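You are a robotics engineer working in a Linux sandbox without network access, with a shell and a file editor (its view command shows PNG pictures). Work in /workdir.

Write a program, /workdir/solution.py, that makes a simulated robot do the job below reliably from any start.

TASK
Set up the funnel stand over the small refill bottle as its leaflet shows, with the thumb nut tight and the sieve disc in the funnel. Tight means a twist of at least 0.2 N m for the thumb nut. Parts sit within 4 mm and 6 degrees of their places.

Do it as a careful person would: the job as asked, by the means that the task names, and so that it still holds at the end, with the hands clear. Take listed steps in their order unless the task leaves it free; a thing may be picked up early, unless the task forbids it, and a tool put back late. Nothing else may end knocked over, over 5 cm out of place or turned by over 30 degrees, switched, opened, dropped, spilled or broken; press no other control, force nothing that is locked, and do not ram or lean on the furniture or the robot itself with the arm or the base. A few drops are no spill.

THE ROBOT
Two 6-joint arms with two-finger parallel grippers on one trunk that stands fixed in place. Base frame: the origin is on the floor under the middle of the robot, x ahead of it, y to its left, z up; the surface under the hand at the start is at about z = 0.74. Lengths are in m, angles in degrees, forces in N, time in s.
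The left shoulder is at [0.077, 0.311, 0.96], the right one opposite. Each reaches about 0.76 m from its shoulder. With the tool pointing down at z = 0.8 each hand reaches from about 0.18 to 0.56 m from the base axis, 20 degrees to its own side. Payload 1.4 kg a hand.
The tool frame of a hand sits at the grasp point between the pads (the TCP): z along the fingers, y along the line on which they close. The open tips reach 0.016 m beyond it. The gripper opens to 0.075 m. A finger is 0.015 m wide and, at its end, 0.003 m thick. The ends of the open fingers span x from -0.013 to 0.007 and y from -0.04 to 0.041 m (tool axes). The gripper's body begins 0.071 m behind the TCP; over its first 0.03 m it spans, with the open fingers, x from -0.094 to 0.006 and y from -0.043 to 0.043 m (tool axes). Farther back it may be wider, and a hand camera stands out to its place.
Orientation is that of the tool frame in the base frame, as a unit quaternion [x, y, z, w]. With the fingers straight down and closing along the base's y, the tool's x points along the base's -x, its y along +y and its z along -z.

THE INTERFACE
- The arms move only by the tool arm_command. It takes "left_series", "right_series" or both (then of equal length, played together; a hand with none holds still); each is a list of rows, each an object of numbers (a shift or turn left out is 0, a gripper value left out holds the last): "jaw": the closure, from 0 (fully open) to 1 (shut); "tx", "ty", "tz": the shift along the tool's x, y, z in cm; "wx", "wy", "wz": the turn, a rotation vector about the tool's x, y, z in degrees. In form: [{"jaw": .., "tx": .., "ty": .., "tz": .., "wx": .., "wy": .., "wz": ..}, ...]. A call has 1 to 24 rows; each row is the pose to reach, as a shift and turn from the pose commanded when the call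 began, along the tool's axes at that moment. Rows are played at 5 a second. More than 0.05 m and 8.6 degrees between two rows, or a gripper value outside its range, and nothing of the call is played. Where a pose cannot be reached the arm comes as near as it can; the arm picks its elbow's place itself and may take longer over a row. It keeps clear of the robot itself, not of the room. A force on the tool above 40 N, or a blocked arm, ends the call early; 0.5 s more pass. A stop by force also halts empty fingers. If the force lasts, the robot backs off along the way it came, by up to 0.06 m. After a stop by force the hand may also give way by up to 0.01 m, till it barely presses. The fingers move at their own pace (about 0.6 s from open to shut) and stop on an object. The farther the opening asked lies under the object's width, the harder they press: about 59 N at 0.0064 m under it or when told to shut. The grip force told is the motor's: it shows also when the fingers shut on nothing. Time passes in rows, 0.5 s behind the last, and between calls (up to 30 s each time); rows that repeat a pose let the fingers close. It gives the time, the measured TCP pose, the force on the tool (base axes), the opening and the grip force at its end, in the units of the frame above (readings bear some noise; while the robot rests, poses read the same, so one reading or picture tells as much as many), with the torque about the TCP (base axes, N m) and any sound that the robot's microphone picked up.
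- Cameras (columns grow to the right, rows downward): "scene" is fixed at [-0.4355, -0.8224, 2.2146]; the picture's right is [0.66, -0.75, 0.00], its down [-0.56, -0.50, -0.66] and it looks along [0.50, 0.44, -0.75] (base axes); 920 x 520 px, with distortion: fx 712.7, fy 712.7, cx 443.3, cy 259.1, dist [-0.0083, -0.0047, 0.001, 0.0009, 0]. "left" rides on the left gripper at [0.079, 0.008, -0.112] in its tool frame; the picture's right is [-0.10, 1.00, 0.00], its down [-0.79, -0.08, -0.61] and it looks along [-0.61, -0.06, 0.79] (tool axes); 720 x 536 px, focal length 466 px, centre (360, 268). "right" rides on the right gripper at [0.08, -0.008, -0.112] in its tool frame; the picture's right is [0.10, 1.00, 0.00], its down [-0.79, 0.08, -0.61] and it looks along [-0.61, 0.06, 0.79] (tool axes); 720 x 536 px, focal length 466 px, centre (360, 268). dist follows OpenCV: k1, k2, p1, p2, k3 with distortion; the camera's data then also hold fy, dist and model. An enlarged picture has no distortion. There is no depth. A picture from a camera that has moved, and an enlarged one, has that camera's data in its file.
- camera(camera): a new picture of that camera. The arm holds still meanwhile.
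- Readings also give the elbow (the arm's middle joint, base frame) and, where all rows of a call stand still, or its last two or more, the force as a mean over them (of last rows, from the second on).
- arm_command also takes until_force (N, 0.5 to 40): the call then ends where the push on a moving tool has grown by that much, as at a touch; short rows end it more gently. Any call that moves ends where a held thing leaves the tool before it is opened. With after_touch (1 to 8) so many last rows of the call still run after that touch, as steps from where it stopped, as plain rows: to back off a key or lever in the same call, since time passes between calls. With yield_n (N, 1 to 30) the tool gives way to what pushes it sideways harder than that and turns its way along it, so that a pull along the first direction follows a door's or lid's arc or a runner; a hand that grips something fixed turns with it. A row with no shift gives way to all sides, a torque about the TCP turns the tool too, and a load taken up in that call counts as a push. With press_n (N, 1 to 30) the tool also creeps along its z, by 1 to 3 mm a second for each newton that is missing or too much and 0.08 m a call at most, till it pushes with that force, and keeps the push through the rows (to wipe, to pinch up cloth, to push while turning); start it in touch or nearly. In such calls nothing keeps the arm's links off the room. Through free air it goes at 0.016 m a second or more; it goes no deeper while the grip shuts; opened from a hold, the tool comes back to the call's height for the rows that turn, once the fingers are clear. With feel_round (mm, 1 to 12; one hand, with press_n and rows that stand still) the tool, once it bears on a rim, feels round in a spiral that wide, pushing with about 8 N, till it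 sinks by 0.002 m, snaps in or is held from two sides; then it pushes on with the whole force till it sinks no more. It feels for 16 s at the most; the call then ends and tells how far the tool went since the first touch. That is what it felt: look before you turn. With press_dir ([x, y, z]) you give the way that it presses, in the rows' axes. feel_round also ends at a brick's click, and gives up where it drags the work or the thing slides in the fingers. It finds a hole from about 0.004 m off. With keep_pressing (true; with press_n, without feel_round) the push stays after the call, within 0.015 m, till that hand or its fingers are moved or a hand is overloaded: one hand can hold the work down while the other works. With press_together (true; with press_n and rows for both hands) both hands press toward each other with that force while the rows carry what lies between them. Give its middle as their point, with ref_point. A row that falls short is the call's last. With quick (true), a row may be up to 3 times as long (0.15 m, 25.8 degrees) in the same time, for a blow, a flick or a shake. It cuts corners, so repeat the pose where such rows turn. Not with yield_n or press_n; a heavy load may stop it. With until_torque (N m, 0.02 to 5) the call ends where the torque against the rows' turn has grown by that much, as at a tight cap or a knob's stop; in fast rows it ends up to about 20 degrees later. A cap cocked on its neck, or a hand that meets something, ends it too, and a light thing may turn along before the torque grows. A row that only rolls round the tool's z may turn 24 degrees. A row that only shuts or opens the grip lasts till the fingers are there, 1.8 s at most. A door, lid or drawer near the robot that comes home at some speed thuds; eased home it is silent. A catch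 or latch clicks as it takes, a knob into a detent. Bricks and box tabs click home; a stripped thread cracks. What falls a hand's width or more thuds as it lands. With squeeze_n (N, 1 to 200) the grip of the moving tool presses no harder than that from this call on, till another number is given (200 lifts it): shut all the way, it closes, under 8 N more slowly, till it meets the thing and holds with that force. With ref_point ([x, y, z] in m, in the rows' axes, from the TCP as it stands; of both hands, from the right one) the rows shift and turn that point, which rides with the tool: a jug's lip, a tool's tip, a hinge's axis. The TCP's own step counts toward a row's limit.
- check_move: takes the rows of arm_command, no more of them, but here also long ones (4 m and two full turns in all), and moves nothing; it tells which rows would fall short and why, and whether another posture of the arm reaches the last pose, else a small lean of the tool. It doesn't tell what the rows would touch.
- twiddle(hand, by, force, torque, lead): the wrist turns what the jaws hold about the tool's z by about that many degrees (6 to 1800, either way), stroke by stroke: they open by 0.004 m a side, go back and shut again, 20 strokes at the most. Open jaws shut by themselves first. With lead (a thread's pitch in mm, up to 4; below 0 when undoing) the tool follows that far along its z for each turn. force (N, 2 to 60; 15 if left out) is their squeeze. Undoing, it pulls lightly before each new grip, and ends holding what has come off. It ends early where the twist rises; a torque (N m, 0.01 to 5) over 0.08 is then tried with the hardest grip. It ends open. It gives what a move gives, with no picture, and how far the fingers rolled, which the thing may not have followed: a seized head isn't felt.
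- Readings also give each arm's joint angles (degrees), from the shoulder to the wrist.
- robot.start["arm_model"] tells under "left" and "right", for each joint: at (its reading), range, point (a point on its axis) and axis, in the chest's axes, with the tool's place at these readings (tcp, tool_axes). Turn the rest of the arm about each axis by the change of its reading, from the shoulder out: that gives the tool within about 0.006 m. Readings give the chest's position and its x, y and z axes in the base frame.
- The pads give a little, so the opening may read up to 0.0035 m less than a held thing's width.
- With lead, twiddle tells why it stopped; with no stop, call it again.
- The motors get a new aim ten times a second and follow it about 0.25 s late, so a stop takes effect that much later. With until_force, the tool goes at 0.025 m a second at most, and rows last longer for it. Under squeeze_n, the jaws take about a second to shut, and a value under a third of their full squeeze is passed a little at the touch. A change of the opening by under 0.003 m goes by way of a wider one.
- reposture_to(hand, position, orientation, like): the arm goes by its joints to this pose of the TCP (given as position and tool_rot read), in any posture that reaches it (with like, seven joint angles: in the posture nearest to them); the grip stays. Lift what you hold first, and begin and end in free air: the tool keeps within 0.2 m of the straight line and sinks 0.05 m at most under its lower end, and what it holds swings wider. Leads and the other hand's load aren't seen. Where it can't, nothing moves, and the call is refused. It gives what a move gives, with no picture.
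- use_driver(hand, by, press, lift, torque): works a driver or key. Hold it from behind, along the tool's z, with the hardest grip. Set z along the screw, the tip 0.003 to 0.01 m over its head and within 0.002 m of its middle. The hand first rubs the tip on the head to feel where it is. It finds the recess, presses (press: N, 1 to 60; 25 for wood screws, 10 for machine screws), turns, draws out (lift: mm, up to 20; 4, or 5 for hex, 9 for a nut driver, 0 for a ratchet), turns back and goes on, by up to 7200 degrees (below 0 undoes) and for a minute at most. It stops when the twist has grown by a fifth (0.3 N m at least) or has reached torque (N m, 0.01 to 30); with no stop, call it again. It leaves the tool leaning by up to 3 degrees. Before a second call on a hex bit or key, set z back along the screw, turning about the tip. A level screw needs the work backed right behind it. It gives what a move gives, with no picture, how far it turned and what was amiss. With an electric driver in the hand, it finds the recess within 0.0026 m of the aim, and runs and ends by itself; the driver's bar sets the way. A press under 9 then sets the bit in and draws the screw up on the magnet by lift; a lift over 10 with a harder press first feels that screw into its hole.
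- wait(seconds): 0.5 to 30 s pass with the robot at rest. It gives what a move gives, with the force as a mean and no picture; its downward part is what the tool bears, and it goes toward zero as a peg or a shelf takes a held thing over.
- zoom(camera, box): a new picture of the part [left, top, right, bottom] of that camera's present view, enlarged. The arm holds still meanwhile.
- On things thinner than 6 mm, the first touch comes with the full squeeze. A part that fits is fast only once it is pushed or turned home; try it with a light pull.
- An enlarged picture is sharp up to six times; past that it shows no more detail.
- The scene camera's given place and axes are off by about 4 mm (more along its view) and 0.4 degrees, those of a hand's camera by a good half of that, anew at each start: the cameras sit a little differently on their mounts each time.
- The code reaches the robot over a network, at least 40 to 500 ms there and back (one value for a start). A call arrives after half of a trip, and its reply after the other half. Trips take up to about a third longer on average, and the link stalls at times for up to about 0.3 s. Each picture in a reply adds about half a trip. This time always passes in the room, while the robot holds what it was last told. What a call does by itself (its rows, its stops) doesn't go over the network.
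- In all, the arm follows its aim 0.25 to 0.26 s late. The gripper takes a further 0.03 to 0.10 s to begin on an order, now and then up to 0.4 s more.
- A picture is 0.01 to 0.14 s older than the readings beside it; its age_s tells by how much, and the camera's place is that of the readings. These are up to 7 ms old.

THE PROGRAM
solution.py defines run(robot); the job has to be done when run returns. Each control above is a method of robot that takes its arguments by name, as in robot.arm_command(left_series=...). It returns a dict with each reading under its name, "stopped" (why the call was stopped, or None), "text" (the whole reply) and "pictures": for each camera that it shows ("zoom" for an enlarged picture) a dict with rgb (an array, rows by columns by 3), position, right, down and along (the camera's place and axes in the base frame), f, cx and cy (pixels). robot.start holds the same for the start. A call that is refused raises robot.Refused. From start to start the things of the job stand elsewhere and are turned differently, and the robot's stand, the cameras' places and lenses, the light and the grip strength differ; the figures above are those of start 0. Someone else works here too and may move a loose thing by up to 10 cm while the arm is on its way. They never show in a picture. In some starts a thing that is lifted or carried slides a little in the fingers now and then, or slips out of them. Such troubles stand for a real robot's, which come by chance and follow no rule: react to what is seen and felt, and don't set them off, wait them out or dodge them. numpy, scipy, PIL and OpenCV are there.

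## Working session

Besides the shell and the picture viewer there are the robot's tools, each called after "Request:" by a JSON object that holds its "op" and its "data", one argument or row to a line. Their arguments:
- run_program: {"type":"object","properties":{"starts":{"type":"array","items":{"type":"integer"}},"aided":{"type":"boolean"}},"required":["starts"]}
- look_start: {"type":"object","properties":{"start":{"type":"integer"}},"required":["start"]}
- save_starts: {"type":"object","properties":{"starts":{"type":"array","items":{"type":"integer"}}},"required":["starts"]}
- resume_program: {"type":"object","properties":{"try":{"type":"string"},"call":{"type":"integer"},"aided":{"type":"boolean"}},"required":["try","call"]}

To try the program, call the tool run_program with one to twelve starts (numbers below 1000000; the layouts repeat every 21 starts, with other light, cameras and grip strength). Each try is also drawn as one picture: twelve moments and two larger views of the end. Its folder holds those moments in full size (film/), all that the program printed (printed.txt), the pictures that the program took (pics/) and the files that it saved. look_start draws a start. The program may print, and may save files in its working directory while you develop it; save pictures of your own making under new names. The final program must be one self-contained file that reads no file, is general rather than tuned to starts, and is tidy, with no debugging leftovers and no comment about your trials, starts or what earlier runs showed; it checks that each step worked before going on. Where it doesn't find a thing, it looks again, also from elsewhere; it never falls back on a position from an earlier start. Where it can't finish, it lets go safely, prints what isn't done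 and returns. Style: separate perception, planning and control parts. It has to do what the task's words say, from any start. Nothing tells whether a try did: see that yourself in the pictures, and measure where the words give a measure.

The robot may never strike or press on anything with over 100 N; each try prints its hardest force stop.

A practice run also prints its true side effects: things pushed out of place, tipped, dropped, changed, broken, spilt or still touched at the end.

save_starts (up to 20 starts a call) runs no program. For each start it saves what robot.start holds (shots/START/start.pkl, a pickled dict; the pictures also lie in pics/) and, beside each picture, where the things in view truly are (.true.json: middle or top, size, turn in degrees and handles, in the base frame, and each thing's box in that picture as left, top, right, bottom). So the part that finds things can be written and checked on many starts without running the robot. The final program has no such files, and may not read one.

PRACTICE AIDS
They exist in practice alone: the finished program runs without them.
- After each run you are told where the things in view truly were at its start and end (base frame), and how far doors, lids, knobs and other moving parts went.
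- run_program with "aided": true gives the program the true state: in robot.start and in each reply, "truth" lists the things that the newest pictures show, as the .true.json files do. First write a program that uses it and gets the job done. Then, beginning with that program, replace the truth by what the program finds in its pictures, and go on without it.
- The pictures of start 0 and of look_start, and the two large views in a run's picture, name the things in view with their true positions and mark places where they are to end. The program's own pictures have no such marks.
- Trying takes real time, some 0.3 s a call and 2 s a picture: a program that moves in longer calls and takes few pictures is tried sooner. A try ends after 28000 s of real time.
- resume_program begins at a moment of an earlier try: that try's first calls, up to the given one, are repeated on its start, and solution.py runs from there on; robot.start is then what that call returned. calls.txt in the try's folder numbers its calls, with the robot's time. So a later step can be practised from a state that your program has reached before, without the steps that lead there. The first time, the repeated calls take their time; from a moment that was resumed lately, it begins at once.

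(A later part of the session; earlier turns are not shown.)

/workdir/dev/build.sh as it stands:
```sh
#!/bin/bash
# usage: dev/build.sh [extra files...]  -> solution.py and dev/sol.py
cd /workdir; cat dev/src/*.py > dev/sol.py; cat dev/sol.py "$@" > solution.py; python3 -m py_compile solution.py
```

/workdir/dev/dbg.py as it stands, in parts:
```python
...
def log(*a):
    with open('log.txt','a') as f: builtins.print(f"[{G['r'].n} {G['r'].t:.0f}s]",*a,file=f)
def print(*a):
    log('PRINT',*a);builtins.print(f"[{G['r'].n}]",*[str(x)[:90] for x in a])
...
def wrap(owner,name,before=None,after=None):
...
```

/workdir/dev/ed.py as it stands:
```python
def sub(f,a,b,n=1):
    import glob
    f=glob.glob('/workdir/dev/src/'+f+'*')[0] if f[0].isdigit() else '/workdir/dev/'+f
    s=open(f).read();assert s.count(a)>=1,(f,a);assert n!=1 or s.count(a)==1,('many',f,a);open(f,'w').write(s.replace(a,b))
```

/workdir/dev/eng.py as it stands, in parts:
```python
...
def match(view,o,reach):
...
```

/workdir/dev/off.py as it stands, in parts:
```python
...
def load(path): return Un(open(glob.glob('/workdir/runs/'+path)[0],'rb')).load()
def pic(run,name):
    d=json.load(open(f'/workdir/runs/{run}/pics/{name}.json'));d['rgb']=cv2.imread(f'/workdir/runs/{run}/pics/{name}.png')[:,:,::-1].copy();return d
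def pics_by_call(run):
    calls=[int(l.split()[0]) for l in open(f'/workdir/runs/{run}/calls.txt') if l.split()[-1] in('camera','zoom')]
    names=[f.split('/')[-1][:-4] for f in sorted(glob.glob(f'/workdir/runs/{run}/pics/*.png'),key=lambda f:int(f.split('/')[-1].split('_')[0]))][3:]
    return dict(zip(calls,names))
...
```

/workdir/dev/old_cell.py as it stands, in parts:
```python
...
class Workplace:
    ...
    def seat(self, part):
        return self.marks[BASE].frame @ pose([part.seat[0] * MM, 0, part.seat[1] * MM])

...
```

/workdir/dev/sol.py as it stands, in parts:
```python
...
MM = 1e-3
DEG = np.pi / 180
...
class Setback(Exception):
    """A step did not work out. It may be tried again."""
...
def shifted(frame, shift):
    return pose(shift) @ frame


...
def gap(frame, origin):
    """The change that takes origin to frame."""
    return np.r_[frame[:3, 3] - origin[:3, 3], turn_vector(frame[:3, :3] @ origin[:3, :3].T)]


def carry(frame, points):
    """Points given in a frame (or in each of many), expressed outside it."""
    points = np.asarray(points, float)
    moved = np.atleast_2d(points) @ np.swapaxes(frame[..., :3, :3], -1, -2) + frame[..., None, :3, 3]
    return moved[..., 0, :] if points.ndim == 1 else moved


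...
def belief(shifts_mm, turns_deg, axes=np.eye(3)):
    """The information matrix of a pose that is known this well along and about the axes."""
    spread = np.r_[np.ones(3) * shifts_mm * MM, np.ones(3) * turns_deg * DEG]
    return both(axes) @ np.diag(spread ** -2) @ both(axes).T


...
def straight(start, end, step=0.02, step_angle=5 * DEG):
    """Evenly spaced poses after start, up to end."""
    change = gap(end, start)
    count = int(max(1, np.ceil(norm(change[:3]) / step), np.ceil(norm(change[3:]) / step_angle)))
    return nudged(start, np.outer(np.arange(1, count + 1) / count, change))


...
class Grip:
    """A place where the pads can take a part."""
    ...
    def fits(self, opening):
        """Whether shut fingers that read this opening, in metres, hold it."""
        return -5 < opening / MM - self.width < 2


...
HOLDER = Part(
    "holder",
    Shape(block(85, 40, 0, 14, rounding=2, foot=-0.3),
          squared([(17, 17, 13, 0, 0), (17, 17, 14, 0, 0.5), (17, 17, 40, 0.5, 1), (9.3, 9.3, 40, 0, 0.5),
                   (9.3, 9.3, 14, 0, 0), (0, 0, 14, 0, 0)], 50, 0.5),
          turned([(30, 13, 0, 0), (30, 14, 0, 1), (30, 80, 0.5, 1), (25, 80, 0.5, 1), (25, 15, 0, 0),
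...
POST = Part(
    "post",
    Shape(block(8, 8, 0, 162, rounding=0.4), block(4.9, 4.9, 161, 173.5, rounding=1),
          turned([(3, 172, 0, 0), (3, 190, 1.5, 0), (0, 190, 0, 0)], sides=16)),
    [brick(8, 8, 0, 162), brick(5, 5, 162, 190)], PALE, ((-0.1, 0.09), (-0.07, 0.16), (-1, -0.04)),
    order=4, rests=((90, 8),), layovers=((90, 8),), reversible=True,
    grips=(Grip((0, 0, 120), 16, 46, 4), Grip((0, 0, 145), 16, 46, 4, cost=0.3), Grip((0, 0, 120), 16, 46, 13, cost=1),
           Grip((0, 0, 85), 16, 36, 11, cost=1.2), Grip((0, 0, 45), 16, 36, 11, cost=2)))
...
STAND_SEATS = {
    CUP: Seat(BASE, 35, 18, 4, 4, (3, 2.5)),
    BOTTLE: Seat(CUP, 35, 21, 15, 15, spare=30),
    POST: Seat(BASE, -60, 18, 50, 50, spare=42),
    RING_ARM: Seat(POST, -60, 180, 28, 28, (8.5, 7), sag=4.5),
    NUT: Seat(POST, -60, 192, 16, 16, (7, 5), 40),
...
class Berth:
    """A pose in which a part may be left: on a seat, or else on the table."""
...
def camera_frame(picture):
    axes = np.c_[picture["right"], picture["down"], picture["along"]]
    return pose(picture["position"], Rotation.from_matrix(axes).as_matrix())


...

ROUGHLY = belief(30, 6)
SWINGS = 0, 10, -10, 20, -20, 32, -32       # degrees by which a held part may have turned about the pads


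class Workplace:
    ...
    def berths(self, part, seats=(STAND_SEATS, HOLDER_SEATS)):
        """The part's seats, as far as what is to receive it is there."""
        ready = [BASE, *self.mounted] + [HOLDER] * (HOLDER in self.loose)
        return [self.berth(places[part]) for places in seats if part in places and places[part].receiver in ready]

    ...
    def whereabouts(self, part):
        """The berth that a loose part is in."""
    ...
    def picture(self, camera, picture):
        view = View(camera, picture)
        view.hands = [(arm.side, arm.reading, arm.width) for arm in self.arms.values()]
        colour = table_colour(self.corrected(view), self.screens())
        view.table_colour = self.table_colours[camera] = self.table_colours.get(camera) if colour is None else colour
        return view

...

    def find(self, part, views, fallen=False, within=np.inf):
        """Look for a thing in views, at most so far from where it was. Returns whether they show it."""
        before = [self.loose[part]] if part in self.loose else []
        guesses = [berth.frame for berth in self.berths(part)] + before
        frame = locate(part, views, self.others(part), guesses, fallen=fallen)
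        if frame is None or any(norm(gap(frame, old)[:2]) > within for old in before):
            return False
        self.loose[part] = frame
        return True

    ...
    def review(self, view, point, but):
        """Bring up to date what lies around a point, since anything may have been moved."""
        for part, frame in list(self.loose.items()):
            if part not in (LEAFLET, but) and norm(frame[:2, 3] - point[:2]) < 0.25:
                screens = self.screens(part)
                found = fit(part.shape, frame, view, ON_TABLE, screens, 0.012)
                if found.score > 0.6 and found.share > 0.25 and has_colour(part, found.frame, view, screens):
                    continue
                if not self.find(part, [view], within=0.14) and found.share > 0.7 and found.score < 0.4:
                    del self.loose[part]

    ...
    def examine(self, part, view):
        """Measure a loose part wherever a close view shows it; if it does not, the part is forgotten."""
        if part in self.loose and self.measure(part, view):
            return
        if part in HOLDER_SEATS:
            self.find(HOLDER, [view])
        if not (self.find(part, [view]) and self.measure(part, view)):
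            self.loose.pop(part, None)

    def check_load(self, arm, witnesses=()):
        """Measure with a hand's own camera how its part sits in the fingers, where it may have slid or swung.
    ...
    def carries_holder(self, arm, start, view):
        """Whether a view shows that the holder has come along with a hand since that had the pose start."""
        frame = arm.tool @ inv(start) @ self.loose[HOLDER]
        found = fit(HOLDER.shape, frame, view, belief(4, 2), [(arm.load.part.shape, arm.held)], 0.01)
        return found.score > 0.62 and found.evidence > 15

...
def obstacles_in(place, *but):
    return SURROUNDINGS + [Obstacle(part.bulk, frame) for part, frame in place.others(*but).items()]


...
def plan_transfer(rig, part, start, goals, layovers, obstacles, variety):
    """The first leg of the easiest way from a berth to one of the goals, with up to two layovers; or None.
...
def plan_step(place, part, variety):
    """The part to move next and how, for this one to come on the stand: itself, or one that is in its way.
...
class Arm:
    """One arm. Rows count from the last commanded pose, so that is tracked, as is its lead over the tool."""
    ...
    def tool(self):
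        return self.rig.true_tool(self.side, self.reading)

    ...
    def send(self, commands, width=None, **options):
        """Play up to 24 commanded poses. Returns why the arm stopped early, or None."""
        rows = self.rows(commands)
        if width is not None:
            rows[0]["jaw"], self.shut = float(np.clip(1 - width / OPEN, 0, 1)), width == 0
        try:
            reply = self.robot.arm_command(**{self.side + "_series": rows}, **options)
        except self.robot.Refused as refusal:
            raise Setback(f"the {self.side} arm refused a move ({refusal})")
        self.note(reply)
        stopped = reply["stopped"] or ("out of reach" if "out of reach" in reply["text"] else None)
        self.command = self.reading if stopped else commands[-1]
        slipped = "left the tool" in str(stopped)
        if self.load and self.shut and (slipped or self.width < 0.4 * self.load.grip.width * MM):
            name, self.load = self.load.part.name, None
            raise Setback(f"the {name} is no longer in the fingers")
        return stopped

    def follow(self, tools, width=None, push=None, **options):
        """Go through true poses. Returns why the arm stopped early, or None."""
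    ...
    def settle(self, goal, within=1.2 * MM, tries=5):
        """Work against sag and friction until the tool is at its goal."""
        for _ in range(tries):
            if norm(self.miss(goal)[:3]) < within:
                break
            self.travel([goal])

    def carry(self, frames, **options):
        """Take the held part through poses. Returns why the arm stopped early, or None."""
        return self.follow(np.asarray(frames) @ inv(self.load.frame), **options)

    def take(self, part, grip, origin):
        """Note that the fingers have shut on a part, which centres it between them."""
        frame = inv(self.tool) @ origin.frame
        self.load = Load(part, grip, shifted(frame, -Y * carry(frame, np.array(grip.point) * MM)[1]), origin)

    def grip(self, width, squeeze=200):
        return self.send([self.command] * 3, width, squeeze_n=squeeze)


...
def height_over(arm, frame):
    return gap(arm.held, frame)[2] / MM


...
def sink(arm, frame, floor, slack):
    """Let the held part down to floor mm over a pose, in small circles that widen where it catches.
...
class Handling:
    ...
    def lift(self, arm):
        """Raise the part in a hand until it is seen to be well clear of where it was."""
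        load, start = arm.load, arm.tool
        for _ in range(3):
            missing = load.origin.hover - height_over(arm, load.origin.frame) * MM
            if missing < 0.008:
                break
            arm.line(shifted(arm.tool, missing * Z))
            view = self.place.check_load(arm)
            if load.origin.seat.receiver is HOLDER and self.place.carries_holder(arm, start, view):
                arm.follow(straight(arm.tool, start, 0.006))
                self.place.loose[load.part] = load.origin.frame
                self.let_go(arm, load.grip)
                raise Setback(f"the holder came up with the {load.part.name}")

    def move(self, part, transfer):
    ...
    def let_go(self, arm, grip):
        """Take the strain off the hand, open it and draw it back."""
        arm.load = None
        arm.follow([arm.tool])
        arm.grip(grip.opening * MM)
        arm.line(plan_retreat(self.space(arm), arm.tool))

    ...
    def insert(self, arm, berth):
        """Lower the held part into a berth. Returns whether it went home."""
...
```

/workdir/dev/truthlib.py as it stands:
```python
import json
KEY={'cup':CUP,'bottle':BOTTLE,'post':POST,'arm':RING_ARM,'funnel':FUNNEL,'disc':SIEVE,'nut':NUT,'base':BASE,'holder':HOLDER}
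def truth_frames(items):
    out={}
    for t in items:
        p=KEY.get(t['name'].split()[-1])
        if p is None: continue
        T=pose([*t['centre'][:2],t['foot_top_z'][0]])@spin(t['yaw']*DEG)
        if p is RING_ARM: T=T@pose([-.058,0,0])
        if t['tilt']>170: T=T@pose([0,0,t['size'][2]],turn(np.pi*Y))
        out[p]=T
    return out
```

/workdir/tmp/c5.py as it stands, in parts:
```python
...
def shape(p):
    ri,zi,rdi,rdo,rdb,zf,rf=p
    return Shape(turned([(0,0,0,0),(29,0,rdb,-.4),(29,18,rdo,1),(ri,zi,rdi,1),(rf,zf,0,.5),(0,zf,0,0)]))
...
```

View /workdir/tmp/a.png

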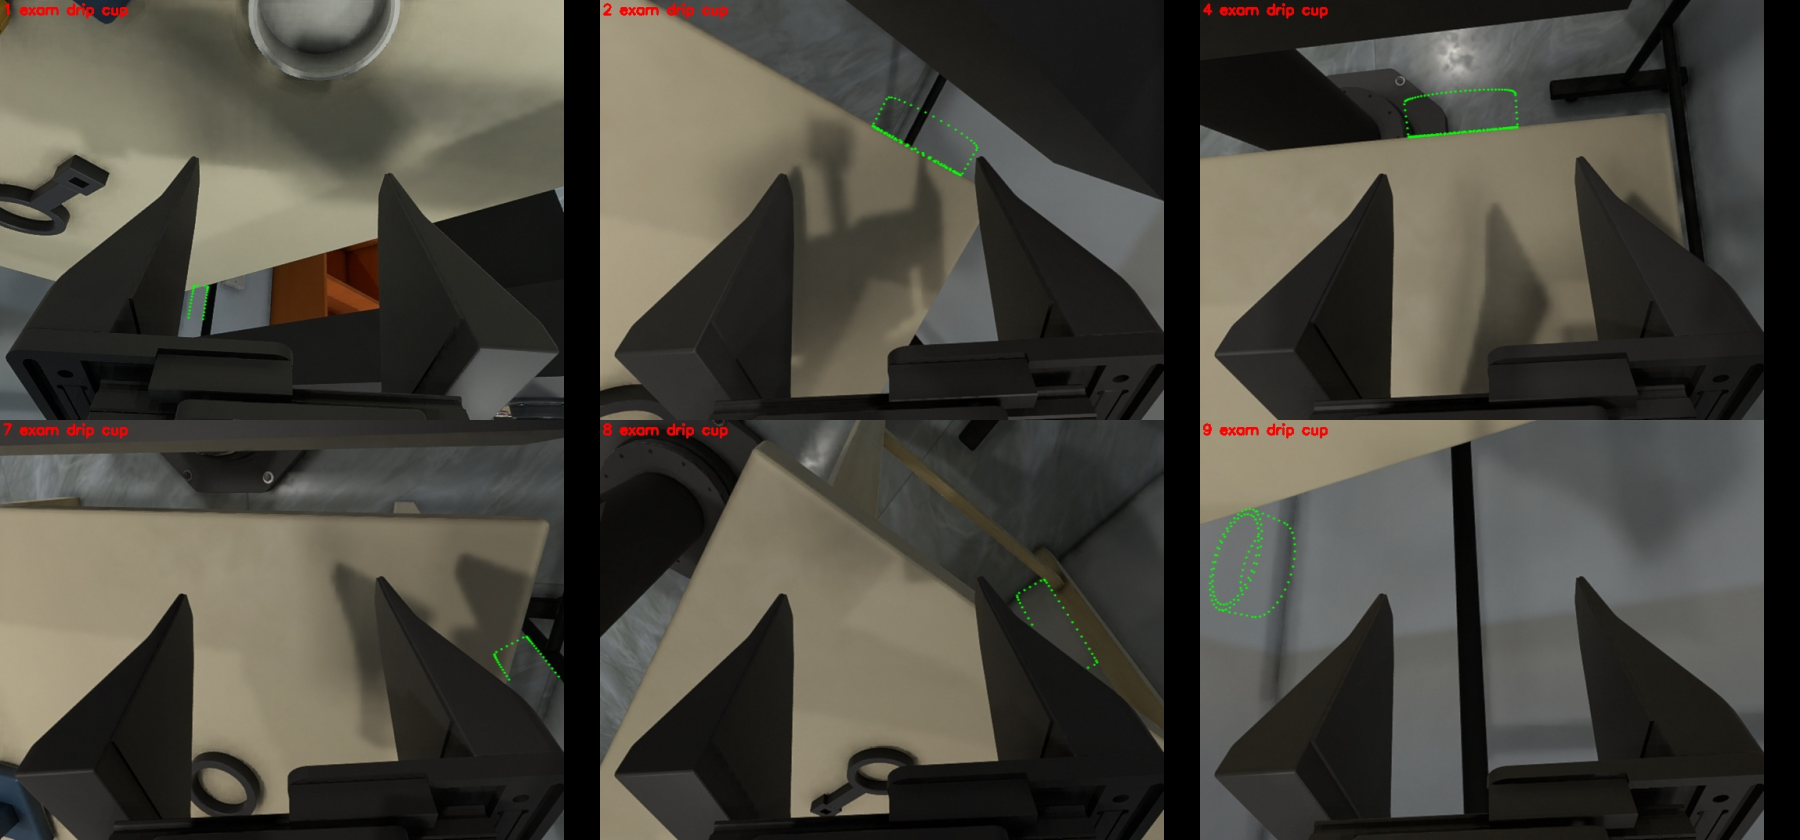

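```bash
cd /workdir; cat > tmp/r8.py <<'EOF'
import sys,re;sys.path.insert(0,'/workdir/dev')
from off import *
G0=POST.grips
seen=set()
for f in sorted(glob.glob('/workdir/runs/04[56]_*/log.txt')+glob.glob('/workdir/runs/039_*/log.txt')):
    run=f.split('/')[-2];L=int(run.split('start')[1])%21
    if L in seen: continue
    seen.add(L);n=next(re.match(r'\[(\d+)',l).group(1) for l in open(f) if 'TAKE post' in l)
    h,j=load(f'{run}/job{n}.pkl');pl=h.place;out=[]
    for g in(Grip((0,0,108),16,46,4),Grip((0,0,120),16,46,4),Grip((0,0,132),16,46,4),Grip((0,0,145),16,46,4)):
        POST.grips=(g,)
        t=plan_transfer(pl.rig,POST,pl.whereabouts(POST),pl.berths(POST,[STAND_SEATS]),[],obstacles_in(pl,POST),0)
        out.append('   -    ' if t is None else '%s %.2f %3.0f'%(t.side[0],t.cost,np.arcsin(-(t.start@t.hold)[2,0])/DEG))
    POST.grips=G0;print(L,' | '.join(out),flush=True)
EOF
timeout 500 python3 tmp/r8.py; grep -h "load" runs/0[34]*/log.txt | grep -E "w 1[45]\.|w [5-9]\.[0-9] " | grep -oE "\[[^]]*\] w [0-9.]+" | tr -d '[]' | awk '{d=sqrt($1*$1+$3*$3); if(d>10) print int(d), $5, $8}' | sort -n | tr '\n' ';'
```

```text
16 l 0.79  53 | l 0.47  45 | l 0.02  23 | l 0.00  23
17 l 0.80  53 | l 0.47  45 | l 0.08  30 | l 0.08  30
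18 l 0.79  52 | l 0.47  45 | l 0.07  30 | l 0.08  30
19 l 0.80  53 | l 0.47  45 | l 0.08  30 | l 0.23  30
20 l 0.79  53 | l 0.46  45 | l 0.08  30 | l 0.08  30
0 l 0.79  53 | l 0.47  45 | l 0.53  45 | l 0.79  53
1 l 0.80  53 | l 0.47  45 | l 0.02  23 | l 0.08  30
2 l 0.79  53 | l 0.47  45 | r 0.47  45 | r 0.47  45
3 r 1.21  60 | r 1.21  60 | r 1.21  60 | r 1.21  60
4 l 1.20  60 | l 1.20  60 | r 1.20  60 | r 1.20  60
6 l 0.81  52 | l 0.93  52 | l 1.20  60 | l 1.20  60
7 l 0.79  52 | l 0.46  45 | l 0.07  30 | l 0.07  30
5 l 0.79  53 | l 0.47  45 | l 0.60  45 | l 0.79  53
8 l 0.79  52 | l 0.46  45 | l 0.07  30 | l 0.07  30
9 l 0.80  53 | r 0.47  45 | r 0.47  45 | r 0.47  45
10 l 0.80  53 | l 0.47  45 | l 0.02  23 | l 0.01  23
12 l 0.80  53 | l 0.56  45 | l 0.80  53 | l 0.80  53
11 l 0.81  53 | l 0.48  45 | l 0.33  38 | l 0.48  45
13 l 1.75  60 | l 1.93  68 | l 1.70  68 | l 1.70  68
14 l 0.80  53 | l 0.48  45 | l 0.08  30 | l 0.08  30
15 l 0.80  53 | l 0.48  45 | l 0.48  45 | l 0.48  45
12 -0.1 15.1;17 -1.3 15.2;18 -0.5 15.2;18 1.5 15.4;21 -0.8 15.2;23 -0.1 15.7;23 -0.1 9.2;28 -1.4 8.9;28 -9.5 15.2;28 7.4 15.3;29 10.2 15.0;30 13.5 15.0;32 10.4 14.9;
```

```bash
cd /workdir; cp -r dev/src tmp/src_046; cat > tmp/e6.py <<'EOF'
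import sys;sys.path.insert(0,'/workdir/dev')
from ed import sub
sub('60','''(slipped or self.width < 0.4 * self.load.grip.width * MM):''','''(slipped or self.width < 1.5 * MM):''')
sub('20','''Grip((0, 0, 145), 16, 46, 4, cost=0.3)''','''Grip((0, 0, 145), 16, 46, 4, cost=0.6)''')
sub('70','''        """Raise the part in a hand until it is seen to be well clear of where it was."""
''','''        """Raise the part in a hand until it is seen to be well clear of where it was, or else put it back."""
''')
sub('70','''            if load.origin.seat.receiver is HOLDER and self.place.carries_holder(arm, start, view):
                arm.follow(straight(arm.tool, start, 0.006))
                self.place.loose[load.part] = load.origin.frame
                self.let_go(arm, load.grip)
                raise Setback(f"the holder came up with the {load.part.name}")
''','''            stuck = load.origin.seat.receiver is HOLDER and self.place.carries_holder(arm, start, view)
            if stuck or not load.grip.fits(arm.width):
                sink(arm, shifted(arm.held, -height_over(arm, load.origin.frame) * MM * Z), 0, 4)
                self.place.loose[load.part] = load.origin.frame
                self.let_go(arm, load.grip)
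                raise Setback(f"the {load.part.name} " + ("took the holder along" if stuck else "slid off its grip"))
''')
sub('40','''    def find(self, part, views, fallen=False, within=np.inf):
        """Look for a thing in views, at most so far from where it was. Returns whether they show it."""
''','''    def find(self, part, views, fallen=False):
        """Look for a thing in views; if it was known, only around where it was. Returns whether they show it."""
''')
sub('40','''        if frame is None or any(norm(gap(frame, old)[:2]) > within for old in before):
''','''        if frame is None or any(norm(carry(frame - old, part.shape.middle)) > MOST_SHIFT for old in before):
''')
sub('40','''self.find(part, [view], within=0.14)''','''self.find(part, [view])''')
sub('40','''ROUGHLY = belief(30, 6)
''','''ROUGHLY = belief(30, 6)
MOST_SHIFT = 0.14       # a thing that seems to have gone farther is searched for anew, from more than one side
''')
EOF
python3 tmp/e6.py; grep -n "def carry" -A4 dev/src/10_*; dev/build.sh; awk 'length>120' dev/sol.py; cat > tmp/r9.py <<'EOF'
import sys;sys.path.insert(0,'/workdir/dev')
from off import *
run='046_start224';h,_=load(run+'/job111.pkl');pl=h.place;m=pics_by_call(run);_,t=plan_step(pl,POST,0);print(t.grip,t.cost)
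POST.grips=POST.grips[1:2];_,t=plan_step(pl,POST,0);a=h.arms['left']
a.take(POST,t.grip,Berth(a.tool@inv(t.hold)));f0=a.load.frame;del pl.loose[POST]
p=pic(run,m[126]);a.reading=camera_frame(p)@inv(h.rig.mounts['left']);a.width=.005;v=pl.picture('left',p);pl.view=lambda s:v
_fit=sol.fit
def fit2(*x,**k):
    f=_fit(*x,**k);print('   ',gap(inv(a.tool)@f.frame,f0)*U,'%.2f %.2f %.0f'%(f.score,f.share,f.evidence));return f
sol.fit=fit2
pl.check_load(a);print(gap(a.load.frame,f0)*U,carry(inv(a.load.frame),[0,0,.004])*1e3,carry(a.held,POST.shape.middle)*1e3)
EOF
python3 tmp/r9.py
```

```text
68:def carry(frame, points):
69-    """Points given in a frame (or in each of many), expressed outside it."""
70-    points = np.asarray(points, float)
71-    moved = np.atleast_2d(points) @ np.swapaxes(frame[..., :3, :3], -1, -2) + frame[..., None, :3, 3]
72-    return moved[..., 0, :] if points.ndim == 1 else moved
Grip(point=(0, 0, 120), width=16, opening=46, depth=4, yaws=(0,), cost=0) 0.47663706599610606
    [ 0.9  0.   0.2 -0.  -0.1  0. ] 0.77 0.39 25
    [ 6.9 -0.1 14.7  0.  -1.3 -0. ] 0.75 0.42 25
    [16.6 -0.2 37.3  0.2 -2.5  0.3] 0.92 0.51 44
    [16.6 -0.3 37.8  0.3 -2.3  0.3] 0.93 0.51 45
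[14.9 -0.1 27.7  0.1 -3.   0. ] [  8.3  -0.1 176.2] [293.6 209.1 920.4]
```

```bash
cd /workdir; cat > tmp/e7.py <<'EOF'
import sys;sys.path.insert(0,'/workdir/dev')
from ed import sub
sub('40','''        before = [self.loose[part]] if part in self.loose else []
''','''        before, middle = [self.loose[part]] if part in self.loose else [], part.shape.middle
''')
sub('40','''norm(carry(frame - old, part.shape.middle))''','''norm(carry(frame, middle) - carry(old, middle))''')
EOF
python3 tmp/e7.py; cat > tmp/fc.py <<'EOF'


# ---------------------------------------------------------------- development only: bad holds
START=int(os.getcwd().split('start')[-1]) if 'start' in os.getcwd() else 0
MODE=START%4;ST={'armed':False,'done':MODE==3}
wrap(Handling,'lift',lambda h,arm:ST.update(armed=arm.load.part is POST and not ST['done']))
_line=Arm.line
def line(arm,goal,*a):
    if not ST['armed']: return _line(arm,goal,*a)
    ST.update(armed=False,done=True);ld,arm.load=arm.load,None
    up=([178,171,178][MODE]-ld.grip.point[2])*MM;arm.grip(0.03);g=shifted(arm.tool,up*Z);_line(arm,g);arm.settle(g);arm.grip(0);arm.load=ld
    _line(arm,shifted(arm.tool,[20,22,30][MODE]*MM*Z));log('FAULT slid',round(up*1e3),'w',arm.width)
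Arm.line=line
EOF
dev/build.sh dev/dbg.py tmp/fc.py; awk 'length>120' dev/sol.py
```

```text
(no output)
```

Request:
{"op": "run_program", "data": {
  "starts": [320,321,322,323,324,325,326,327,329,330,331,332],
  "aided": true
}}

```text
start 320: the program ran to its end; ended at 1038 s after 565 calls; force stops 0; side effects: none; picture: runs/047_start320/film.png
truly, at the start (base frame, m): drip cup middle [0.413, -0.241, 0.749], turned -73.0 degrees; small refill bottle middle [0.327, -0.138, 0.802], turned -178.0 degrees; square post middle [0.593, 0.15, 0.849], turned -71.0 degrees; ring arm middle [0.35, 0.149, 0.746], turned -104.0 degrees; small orange funnel middle [0.637, -0.127, 0.779], turned 148.0 degrees; sieve disc middle [0.523, -0.405, 0.755], turned 180.0 degrees; thumb nut middle [0.379, -0.008, 0.747], turned 145.0 degrees; funnel stand base middle [0.52, -0.1, 0.774], turned -90.0 degrees; funnel holder middle [0.576, 0.197, 0.78], turned -71.0 degrees
truly, at the end (base frame, m): drip cup middle [0.52, -0.135, 0.767], turned -13.0 degrees; small refill bottle middle [0.521, -0.134, 0.823], turned 118.0 degrees; square post middle [0.52, -0.041, 0.853], turned -90.0 degrees; ring arm middle [0.52, -0.099, 0.926], turned -90.0 degrees; small orange funnel middle [0.52, -0.135, 0.909], turned 151.0 degrees; sieve disc middle [0.519, -0.135, 0.949], turned -91.0 degrees; thumb nut middle [0.52, -0.041, 0.94], turned -177.0 degrees
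[141] Setback: the post slid off its grip.
[184] Setback: the ring arm is not where it was.
[565] The funnel stand is set up.
calls 565 time 1038 cpu 65

start 321: the program ran to its end; ended at 1323 s after 635 calls; force stops 0; side effects: none; picture: runs/047_start321/film.png
truly, at the start (base frame, m): drip cup middle [0.477, -0.298, 0.749], turned 65.0 degrees; small refill bottle middle [0.367, -0.161, 0.802], turned 109.0 degrees; square post middle [0.67, 0.131, 0.849], turned -53.0 degrees; ring arm middle [0.487, 0.244, 0.746], turned 105.0 degrees; small orange funnel middle [0.45, 0.288, 0.791], turned 28.0 degrees; sieve disc middle [0.63, -0.248, 0.755], turned -23.0 degrees; thumb nut middle [0.506, 0.101, 0.747], turned 28.0 degrees
truly, at the end (base frame, m): drip cup middle [0.57, -0.084, 0.767], turned 155.0 degrees; small refill bottle middle [0.57, -0.083, 0.823], turned 19.0 degrees; square post middle [0.57, 0.009, 0.853], turned 0.0 degrees; ring arm middle [0.57, -0.049, 0.926], turned -90.0 degrees; small orange funnel middle [0.57, -0.085, 0.909], turned -106.0 degrees; sieve disc middle [0.571, -0.084, 0.949], turned 7.0 degrees; thumb nut middle [0.57, 0.009, 0.94], turned -75.0 degrees
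[199] Setback: the ring arm is not where it was.
[635] The funnel stand is set up.
calls 635 time 1323 cpu 100

start 322: the program ran to its end; ended at 1161 s after 600 calls; force stops 0; side effects: none; picture: runs/047_start322/film.png
truly, at the start (base frame, m): drip cup middle [0.312, -0.021, 0.749], turned -117.0 degrees; small refill bottle middle [0.349, -0.147, 0.802], turned 163.0 degrees; square post middle [0.553, 0.151, 0.849], turned -69.0 degrees; ring arm middle [0.306, 0.188, 0.746], turned 78.0 degrees; small orange funnel middle [0.575, -0.043, 0.779], turned -15.0 degrees; sieve disc middle [0.49, -0.375, 0.755], turned 71.0 degrees; thumb nut middle [0.346, -0.245, 0.747], turned 113.0 degrees; funnel stand base middle [0.47, -0.05, 0.774], turned -90.0 degrees; funnel holder middle [0.535, 0.197, 0.78], turned -69.0 degrees
truly, at the end (base frame, m): drip cup middle [0.471, -0.085, 0.767], turned -178.0 degrees; small refill bottle middle [0.471, -0.084, 0.823], turned -136.0 degrees; square post middle [0.47, 0.01, 0.853], turned -91.0 degrees; ring arm middle [0.469, -0.049, 0.926], turned -92.0 degrees; small orange funnel middle [0.467, -0.085, 0.91], turned -1.0 degrees; sieve disc middle [0.467, -0.083, 0.949], turned 176.0 degrees; thumb nut middle [0.47, 0.009, 0.94], turned 164.0 degrees; funnel holder middle [0.534, 0.197, 0.78], turned -69.0 degrees
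[146] Setback: the post slid off its grip.
[148] Setback: the post is not where it was.
[224] Setback: the ring arm is not where it was.
[226] Setback: the ring arm is not where it was.
[600] The funnel stand is set up.
calls 600 time 1161 cpu 100

start 323: the program ran to its end; ended at 1087 s after 555 calls; force stops 0; side effects: none; picture: runs/047_start323/film.png
truly, at the start (base frame, m): drip cup middle [0.274, -0.074, 0.749], turned 165.0 degrees; small refill bottle middle [0.412, -0.298, 0.802], turned 21.0 degrees; square post middle [0.541, 0.176, 0.849], turned -73.0 degrees; ring arm middle [0.307, 0.23, 0.746], turned 175.0 degrees; small orange funnel middle [0.504, 0.105, 0.779], turned -172.0 degrees; sieve disc middle [0.366, -0.064, 0.755], turned 9.0 degrees; thumb nut middle [0.3, 0.116, 0.747], turned -37.0 degrees; funnel stand base middle [0.47, -0.05, 0.774], turned -90.0 degrees; funnel holder middle [0.526, 0.224, 0.78], turned -73.0 degrees; funnel stand leaflet middle [0.683, -0.122, 0.873], turned -93.0 degrees
truly, at the end (base frame, m): drip cup middle [0.47, -0.085, 0.767], turned -105.0 degrees; small refill bottle middle [0.47, -0.084, 0.823], turned 97.0 degrees; square post middle [0.47, 0.009, 0.853], turned -90.0 degrees; ring arm middle [0.471, -0.049, 0.926], turned -89.0 degrees; small orange funnel middle [0.471, -0.086, 0.909], turned 158.0 degrees; sieve disc middle [0.47, -0.086, 0.949], turned 39.0 degrees; thumb nut middle [0.47, 0.009, 0.94], turned -8.0 degrees; funnel holder middle [0.526, 0.224, 0.78], turned -73.0 degrees
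[209] Setback: the ring arm is not where it was.
[555] The funnel stand is set up.
calls 555 time 1087 cpu 82

start 324: the program ran to its end; ended at 1009 s after 534 calls; force stops 0; side effects: none; picture: runs/047_start324/film.png
truly, at the start (base frame, m): drip cup middle [0.35, -0.338, 0.749], turned -128.0 degrees; small refill bottle middle [0.509, -0.589, 0.802], turned 44.0 degrees; square post middle [0.484, 0.104, 0.849], turned -110.0 degrees; ring arm middle [0.269, 0.025, 0.746], turned 43.0 degrees; small orange funnel middle [0.525, 0.038, 0.779], turned 87.0 degrees; sieve disc middle [0.508, -0.437, 0.755], turned 2.0 degrees; thumb nut middle [0.332, -0.086, 0.747], turned -23.0 degrees; funnel holder middle [0.501, 0.151, 0.78], turned -110.0 degrees
truly, at the end (base frame, m): drip cup middle [0.47, -0.185, 0.767], turned -56.0 degrees; small refill bottle middle [0.47, -0.184, 0.823], turned 145.0 degrees; square post middle [0.47, -0.091, 0.853], turned -90.0 degrees; ring arm middle [0.471, -0.149, 0.926], turned -90.0 degrees; small orange funnel middle [0.471, -0.185, 0.909], turned 26.0 degrees; sieve disc middle [0.471, -0.184, 0.949], turned 62.0 degrees; thumb nut middle [0.47, -0.091, 0.94], turned -5.0 degrees; funnel stand base middle [0.47, -0.15, 0.774], turned -90.0 degrees; funnel holder middle [0.499, 0.149, 0.78], turned -110.0 degrees
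[143] Setback: the post slid off its grip.
[534] The funnel stand is set up.
calls 534 time 1008 cpu 68

start 325: the program ran to its end; ended at 1008 s after 530 calls; force stops 0; side effects: none; picture: runs/047_start325/film.png
truly, at the start (base frame, m): drip cup middle [0.562, -0.18, 0.749], turned 90.0 degrees; small refill bottle middle [0.291, -0.162, 0.802], turned -168.0 degrees; square post middle [0.516, 0.271, 0.849], turned -93.0 degrees; ring arm middle [0.302, 0.23, 0.746], turned 163.0 degrees; small orange funnel middle [0.339, 0.28, 0.779], turned -110.0 degrees; sieve disc middle [0.378, -0.143, 0.755], turned -79.0 degrees; thumb nut middle [0.336, 0.107, 0.747], turned 6.0 degrees; funnel stand base middle [0.47, 0.05, 0.774], turned -90.0 degrees; funnel holder middle [0.519, 0.321, 0.78], turned -93.0 degrees; funnel stand leaflet middle [0.712, 0.021, 0.873], turned -91.0 degrees
truly, at the end (base frame, m): drip cup middle [0.47, 0.015, 0.767], turned 119.0 degrees; small refill bottle middle [0.471, 0.016, 0.823], turned -108.0 degrees; square post middle [0.47, 0.109, 0.853], turned -90.0 degrees; ring arm middle [0.471, 0.051, 0.926], turned -89.0 degrees; small orange funnel middle [0.472, 0.013, 0.909], turned 99.0 degrees; sieve disc middle [0.472, 0.013, 0.949], turned -50.0 degrees; thumb nut middle [0.47, 0.109, 0.94], turned -92.0 degrees; funnel holder middle [0.518, 0.321, 0.78], turned -94.0 degrees
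[530] The funnel stand is set up.
calls 530 time 1008 cpu 81

start 326: the program ran to its end; ended at 1170 s after 568 calls; force stops 0; side effects: none; picture: runs/047_start326/film.png
truly, at the start (base frame, m): drip cup middle [0.35, -0.09, 0.749], turned 167.0 degrees; small refill bottle middle [0.569, -0.264, 0.802], turned -44.0 degrees; square post middle [0.564, 0.1, 0.849], turned -99.0 degrees; ring arm middle [0.259, 0.145, 0.746], turned -141.0 degrees; small orange funnel middle [0.4, 0.241, 0.779], turned -72.0 degrees; sieve disc middle [0.397, -0.512, 0.755], turned 51.0 degrees; thumb nut middle [0.326, -0.26, 0.747], turned 41.0 degrees; funnel stand base middle [0.47, -0.1, 0.774], turned -90.0 degrees; funnel holder middle [0.572, 0.149, 0.78], turned -99.0 degrees
truly, at the end (base frame, m): drip cup middle [0.47, -0.135, 0.767], turned 122.0 degrees; small refill bottle middle [0.471, -0.134, 0.823], turned 16.0 degrees; square post middle [0.47, -0.041, 0.853], turned -90.0 degrees; ring arm middle [0.471, -0.099, 0.926], turned -89.0 degrees; small orange funnel middle [0.47, -0.136, 0.909], turned 35.0 degrees; sieve disc middle [0.469, -0.136, 0.949], turned 170.0 degrees; thumb nut middle [0.47, -0.041, 0.94], turned 98.0 degrees
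[140] Setback: the post slid off its grip.
[458] Setback: the funnel is not where it was.
[490] Setback: the funnel is not where it was.
[568] The funnel stand is set up.
calls 568 time 1170 cpu 124

start 327: the program ran to its end; ended at 1408 s after 648 calls; force stops 0; side effects: none; picture: runs/047_start327/film.png
truly, at the start (base frame, m): drip cup middle [0.331, -0.043, 0.749], turned -94.0 degrees; small refill bottle middle [0.382, -0.134, 0.802], turned 110.0 degrees; square post middle [0.49, 0.173, 0.849], turned -109.0 degrees; ring arm middle [0.302, 0.132, 0.746], turned 78.0 degrees; small orange funnel middle [0.568, 0.218, 0.779], turned -42.0 degrees; sieve disc middle [0.522, -0.286, 0.755], turned -36.0 degrees; thumb nut middle [0.693, 0.159, 0.747], turned -124.0 degrees; funnel holder middle [0.506, 0.22, 0.78], turned -109.0 degrees; funnel stand base middle [0.52, -0.1, 0.774], turned -90.0 degrees
truly, at the end (base frame, m): drip cup middle [0.52, -0.135, 0.767], turned -80.0 degrees; small refill bottle middle [0.521, -0.135, 0.823], turned 60.0 degrees; square post middle [0.52, -0.041, 0.853], turned -90.0 degrees; ring arm middle [0.52, -0.099, 0.926], turned -90.0 degrees; small orange funnel middle [0.519, -0.135, 0.909], turned -42.0 degrees; sieve disc middle [0.518, -0.135, 0.949], turned 39.0 degrees; thumb nut middle [0.52, -0.041, 0.94], turned 159.0 degrees; funnel holder middle [0.505, 0.22, 0.78], turned -109.0 degrees
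[519] Setback: the funnel is not where it was.
[523] Setback: the funnel is not where it was.
[554] Setback: the funnel is not where it was.
[648] The funnel stand is set up.
calls 648 time 1407 cpu 133

start 329: the program ran to its end; ended at 1049 s after 531 calls; force stops 0; side effects: none; picture: runs/047_start329/film.png
truly, at the start (base frame, m): drip cup middle [0.317, 0.003, 0.749], turned -133.0 degrees; small refill bottle middle [0.39, -0.248, 0.802], turned 32.0 degrees; square post middle [0.528, 0.247, 0.849], turned -85.0 degrees; ring arm middle [0.26, 0.222, 0.746], turned 165.0 degrees; small orange funnel middle [0.39, 0.222, 0.779], turned 116.0 degrees; sieve disc middle [0.545, -0.298, 0.755], turned 150.0 degrees; thumb nut middle [0.633, 0.169, 0.747], turned -139.0 degrees; funnel holder middle [0.524, 0.297, 0.78], turned -85.0 degrees; funnel stand base middle [0.47, 0.0, 0.774], turned -90.0 degrees
truly, at the end (base frame, m): drip cup middle [0.471, -0.035, 0.767], turned 168.0 degrees; small refill bottle middle [0.471, -0.035, 0.823], turned 121.0 degrees; square post middle [0.47, 0.059, 0.853], turned -90.0 degrees; ring arm middle [0.47, 0.001, 0.926], turned -90.0 degrees; small orange funnel middle [0.469, -0.035, 0.909], turned 27.0 degrees; sieve disc middle [0.47, -0.034, 0.949], turned -150.0 degrees; thumb nut middle [0.47, 0.059, 0.94], turned 150.0 degrees; funnel holder middle [0.523, 0.297, 0.78], turned -86.0 degrees
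[531] The funnel stand is set up.
calls 531 time 1048 cpu 67

start 330: the program ran to its end; ended at 1269 s after 663 calls; force stops 0; side effects: none; picture: runs/047_start330/film.png
truly, at the start (base frame, m): drip cup middle [0.374, 0.019, 0.749], turned -87.0 degrees; small refill bottle middle [0.49, -0.277, 0.802], turned 39.0 degrees; square post middle [0.56, 0.16, 0.849], turned -90.0 degrees; ring arm middle [0.421, 0.236, 0.746], turned 87.0 degrees; small orange funnel middle [0.484, 0.263, 0.779], turned 8.0 degrees; sieve disc middle [0.39, -0.199, 0.755], turned -17.0 degrees; thumb nut middle [0.506, 0.088, 0.747], turned 147.0 degrees; funnel holder middle [0.56, 0.21, 0.78], turned -90.0 degrees; funnel stand base middle [0.52, -0.05, 0.774], turned -90.0 degrees
truly, at the end (base frame, m): drip cup middle [0.52, -0.084, 0.767], turned -165.0 degrees; small refill bottle middle [0.519, -0.084, 0.823], turned 100.0 degrees; square post middle [0.52, 0.009, 0.853], turned -90.0 degrees; ring arm middle [0.52, -0.049, 0.926], turned -90.0 degrees; small orange funnel middle [0.52, -0.085, 0.909], turned -23.0 degrees; sieve disc middle [0.519, -0.084, 0.949], turned -78.0 degrees; thumb nut middle [0.52, 0.009, 0.94], turned 104.0 degrees
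[52] Setback: the drip cup is not where it was.
[145] Setback: the post slid off its grip.
[663] The funnel stand is set up.
calls 663 time 1268 cpu 86

start 331: the program ran to its end; ended at 1193 s after 637 calls; force stops 0; side effects: none; picture: runs/047_start331/film.png
truly, at the start (base frame, m): drip cup middle [0.517, -0.199, 0.749], turned 113.0 degrees; small refill bottle middle [0.526, -0.052, 0.802], turned 111.0 degrees; square post middle [0.49, 0.365, 0.849], turned -119.0 degrees; ring arm middle [0.364, 0.289, 0.746], turned 110.0 degrees; small orange funnel middle [0.368, 0.218, 0.779], turned -51.0 degrees; sieve disc middle [0.393, -0.116, 0.755], turned 172.0 degrees; thumb nut middle [0.364, 0.127, 0.747], turned -66.0 degrees; funnel holder middle [0.514, 0.409, 0.78], turned -119.0 degrees; funnel stand base middle [0.52, 0.1, 0.774], turned -90.0 degrees
truly, at the end (base frame, m): drip cup middle [0.52, 0.065, 0.767], turned -160.0 degrees; small refill bottle middle [0.52, 0.065, 0.823], turned 172.0 degrees; square post middle [0.52, 0.159, 0.853], turned 180.0 degrees; ring arm middle [0.52, 0.101, 0.926], turned -90.0 degrees; small orange funnel middle [0.522, 0.064, 0.909], turned -51.0 degrees; sieve disc middle [0.521, 0.064, 0.949], turned -143.0 degrees; thumb nut middle [0.52, 0.159, 0.94], turned -32.0 degrees; funnel holder middle [0.514, 0.409, 0.78], turned -119.0 degrees
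[637] The funnel stand is set up.
calls 637 time 1193 cpu 79

start 332: the program ran to its end; ended at 1196 s after 612 calls; force stops 0; side effects: none; picture: runs/047_start332/film.png
truly, at the start (base frame, m): drip cup middle [0.568, -0.39, 0.749], turned 96.0 degrees; small refill bottle middle [0.48, -0.235, 0.802], turned -115.0 degrees; square post middle [0.536, 0.114, 0.849], turned -114.0 degrees; ring arm middle [0.393, 0.234, 0.746], turned -111.0 degrees; small orange funnel middle [0.39, 0.265, 0.779], turned 145.0 degrees; sieve disc middle [0.297, -0.334, 0.755], turned 57.0 degrees; thumb nut middle [0.374, -0.054, 0.747], turned -124.0 degrees; funnel stand base middle [0.47, -0.05, 0.774], turned -90.0 degrees; funnel holder middle [0.556, 0.16, 0.78], turned -114.0 degrees
truly, at the end (base frame, m): drip cup middle [0.47, -0.085, 0.767], turned 171.0 degrees; small refill bottle middle [0.469, -0.084, 0.823], turned -71.0 degrees; square post middle [0.47, 0.009, 0.853], turned -90.0 degrees; ring arm middle [0.47, -0.049, 0.926], turned -90.0 degrees; small orange funnel middle [0.469, -0.085, 0.909], turned 9.0 degrees; sieve disc middle [0.467, -0.085, 0.949], turned 162.0 degrees; thumb nut middle [0.47, 0.009, 0.94], turned -165.0 degrees
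[149] Setback: the post slid off its grip.
[261] Setback: the thumb nut is no longer in the fingers.
[612] The funnel stand is set up.
calls 612 time 1196 cpu 95
```

```bash
cd /workdir; cp -r dev/src tmp/src_047; dev/build.sh; grep -hE "\] +(ring|twist|screwed|gauge (funnel|sieve|ring))|audit" runs/047_start322/log.txt runs/047_start332/log.txt | sed 's/  */ /g' | cut -c1-200; for r in runs/04[5-7]_*; do echo -n "$(basename $r): "; grep -hE "\] +ring \[" $r/log.txt | sed -E 's/.*ring \[(.*)\] T[^:]*:\[([^]]*)\] y([-0-9.]+) t. T[^:]*:.* y([-0-9.]+) t.*/\1 A\3 P\4/' | awk '{printf "(%s %s %s) ", $6,$7,$8}'; echo; done
```

```text
[155 362s] audit 3 [] [] ['0.41/0.55', '0.90/0.53', '0.94/0.25', '0.58/0.93', '0.89/0.69', '0.87/0.79']
[275 586s] gauge ring arm [-0.3 1.2 -3.8 -0. -0.4 -0. ] sd 1.6 T:[0.473, -0.047, 0.969] y-90.0 t1
[289 605s] gauge ring arm [ 0.3 0.4 0.3 0.1 0.2 -0. ] sd 1.4 T:[0.47, -0.049, 0.923] y-90.0 t5
[512 1009s] screwed True
[523 1028s] gauge ring arm [-0.2 0.8 1.2 0.6 0.4 -1.7] sd 2.5 T:[0.468, -0.048, 0.927] y-92.0 t0
[523 1028s] ring [ 0.8 0.2 1.2 0.4 -0.6 -1.7] T:[0.468, -0.048, 0.927] y-92.0 t0 T:[0.47, 0.01, 0.853] y-91.0 t0
[542 1063s] gauge funnel [ 3.1 2.8 -3.4 -0.6 -0.1 -0. ] sd 0.6 T:[0.471, -0.085, 0.991] y1.0 t0
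[558 1081s] gauge funnel [-0.3 -0.3 -0. 0.1 0.2 -0. ] sd 0.5 T:[0.467, -0.085, 0.91] y1.0 t0
[578 1119s] gauge sieve disc [ 3.1 -2.7 -2.9 0.1 0.1 0. ] sd 0.7 T:[0.471, -0.087, 0.979] y176.0 t1
[591 1133s] gauge sieve disc [ 2. 1. -2.8 0.1 -2.3 -0. ] sd 0.6 T:[0.467, -0.083, 0.949] y176.0 t0
[600 1161s] audit 3 [] [] ['0.89/0.53', '0.89/0.47', '0.45/0.51', '0.83/0.91', '0.83/0.91', '0.56/0.91', '0.73/0.51', '0.90/0.52', '0.61/0.57', '0.78/0.52', '0.68/0.46', '0.73/0.41', '0.82/0.84', '0.7
[201 439s] gauge funnel [ 1.3 -0.5 0.8 0. -0.1 0. ] sd 0.5 T:[0.571, 0.198, 0.881] y75.0 t1
[235 498s] gauge ring arm [-1.3 -1.4 -2.6 -0.4 -0.7 0.2] sd 1.5 T:[0.467, -0.044, 0.972] y-90.0 t1
[248 514s] gauge ring arm [ 0.5 0. 0.8 0.1 0.3 -0. ] sd 1.5 T:[0.47, -0.049, 0.923] y-90.0 t5
[270 574s] audit 3 [] [] ['0.79/0.40', '0.90/0.40', '0.89/0.53', '0.60/0.14', '0.91/0.42', '0.87/0.65', '0.00/0.00', '0.71/0.08', '0.00/0.00', '0.00/0.00', '0.00/0.00', '0.00/0.00']
[471 960s] screwed True
[483 986s] gauge ring arm [-0.5 -0.2 0.4 0.4 0.5 -3.4] sd 2.6 T:[0.466, -0.048, 0.927] y-94.0 t0
[483 986s] ring [-0.2 0.5 0.4 0.5 -0.4 -3.4] T:[0.466, -0.048, 0.927] y-94.0 t0 T:[0.47, 0.01, 0.853] y-91.0 t0
[498 1005s] twist 5.2 [ 5.3 -1.1 0.5 -0.4 0.5 5.5] M -0.38 T:[0.472, -0.048, 0.927] y-89.0 t0 T:[0.47, 0.01, 0.853] y-88.0 t0 T:[0.47, 0.01, 0.94] y-158.0 t0
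[524 1034s] screwed True
[535 1057s] gauge ring arm [ 0.7 0. 0.7 0.6 0.6 -1. ] sd 2.5 T:[0.469, -0.048, 0.926] y-91.0 t0
[535 1057s] ring [ 0. -0.7 0.7 0.6 -0.6 -1. ] T:[0.469, -0.048, 0.926] y-91.0 t0 T:[0.47, 0.01, 0.853] y-91.0 t0
[553 1088s] gauge funnel [ 3.6 0.3 -0.9 -0.3 -0.7 0. ] sd 2.5 T:[0.474, -0.084, 0.99] y11.0 t1
[570 1111s] gauge funnel [-0. 0.3 0.3 0.2 -0.2 -0. ] sd 0.6 T:[0.469, -0.085, 0.909] y10.0 t0
[589 1149s] gauge sieve disc [ 1.1 1.8 -1.4 -0.1 0.4 0. ] sd 0.6 T:[0.47, -0.079, 0.981] y162.0 t0
[603 1168s] gauge sieve disc [-0.9 0.3 -0. 0.9 -1.4 0. ] sd 0.6 T:[0.467, -0.085, 0.949] y162.0 t0
[612 1196s] audit 3 [] [] ['0.87/0.53', '0.89/0.51', '0.79/0.47', '0.70/0.58', '0.84/0.91', '0.63/0.12', '0.88/0.48', '0.93/0.48', '0.00/0.00', '0.78/0.47', '0.78/0.44', '0.00/0.00', '0.81/0.85', '0.8
045_start212: (-2.2 A-93.0 P-91.0) (-0.6 A-91.0 P-91.0) 
045_start213: (-2.7 A-93.0 P-91.0) (-1.1 A-92.0 P-91.0) 
045_start214: (-1.4 A-136.0 P-136.0) 
045_start215: (-1.3 A-92.0 P-91.0) 
045_start216: (-1.6 A-92.0 P-1.0) 
045_start217: (-2.1 A-92.0 P-91.0) (-0.8 A-91.0 P-91.0) 
045_start218: (-2.3 A-92.0 P-91.0) (-0.3 A-90.0 P-91.0) 
045_start219: (-2.4 A-92.0 P-91.0) (-1.2 A-91.0 P-91.0) 
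045_start220: (-2.7 A-92.0 P-91.0) (-0.6 A-90.0 P-91.0) 
045_start222: (-2. A-92.0 P-91.0) (-1. A-91.0 P-91.0) 
045_start229: (-2.8 A-93.0 P-91.0) (0.3 A-90.0 P-91.0) 
045_start231: (-2.3 A-93.0 P-91.0) (-1.4 A-92.0 P-91.0) 
046_start221: (-1.4 A-92.0 P-91.0) 
046_start223: (-1.3 A-136.0 P-136.0) 
046_start224: 
046_start225: (-1.4 A-92.0 P-91.0) 
046_start226: (-2.3 A-92.0 P179.0) (-1.1 A-91.0 P179.0) 
046_start227: (-2.3 A-93.0 P-91.0) (-1.3 A-91.0 P-91.0) 
046_start228: (-3.3 A-93.0 P-91.0) (0.1 A-90.0 P-91.0) 
046_start230: (-2.1 A-92.0 P-91.0) (-0.2 A-90.0 P-91.0) 
046_start232: (-2. A-92.0 P-91.0) (0. A-90.0 P-90.0) 
046_start236: (-0.4 A-91.0 P-91.0) 
046_start241: (-3.1 A-93.0 P-91.0) (-0.7 A-90.0 P-91.0) 
046_start250: (-2.9 A-93.0 P-91.0) (0.2 A-90.0 P-91.0) 
047_start320: (-2. A-92.0 P-91.0) (-0.8 A-91.0 P-91.0) 
047_start321: (-2.2 A-93.0 P-1.0) (-1. A-91.0 P-1.0) 
047_start322: (-1.7 A-92.0 P-91.0) 
047_start323: (-2.8 A-93.0 P-91.0) (-0.2 A-90.0 P-91.0) 
047_start324: (-2.1 A-93.0 P-91.0) (-0.3 A-91.0 P-91.0) 
047_start325: (-3.2 A-93.0 P-91.0) (-0.8 A-90.0 P-91.0) 
047_start326: (-1.9 A-92.0 P-91.0) (0.1 A-90.0 P-91.0) 
047_start327: (-2. A-93.0 P-91.0) (-1. A-91.0 P-91.0) 
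047_start329: (-3.6 A-94.0 P-91.0) (-1.5 A-92.0 P-91.0) 
047_start330: (-2.2 A-93.0 P-91.0) (-0.8 A-91.0 P-91.0) 
047_start331: (-2.5 A-92.0 P179.0) (-1.9 A-92.0 P179.0) (-1.2 A-91.0 P179.0) 
047_start332: (-3.4 A-94.0 P-91.0) (-1. A-91.0 P-91.0) 
```

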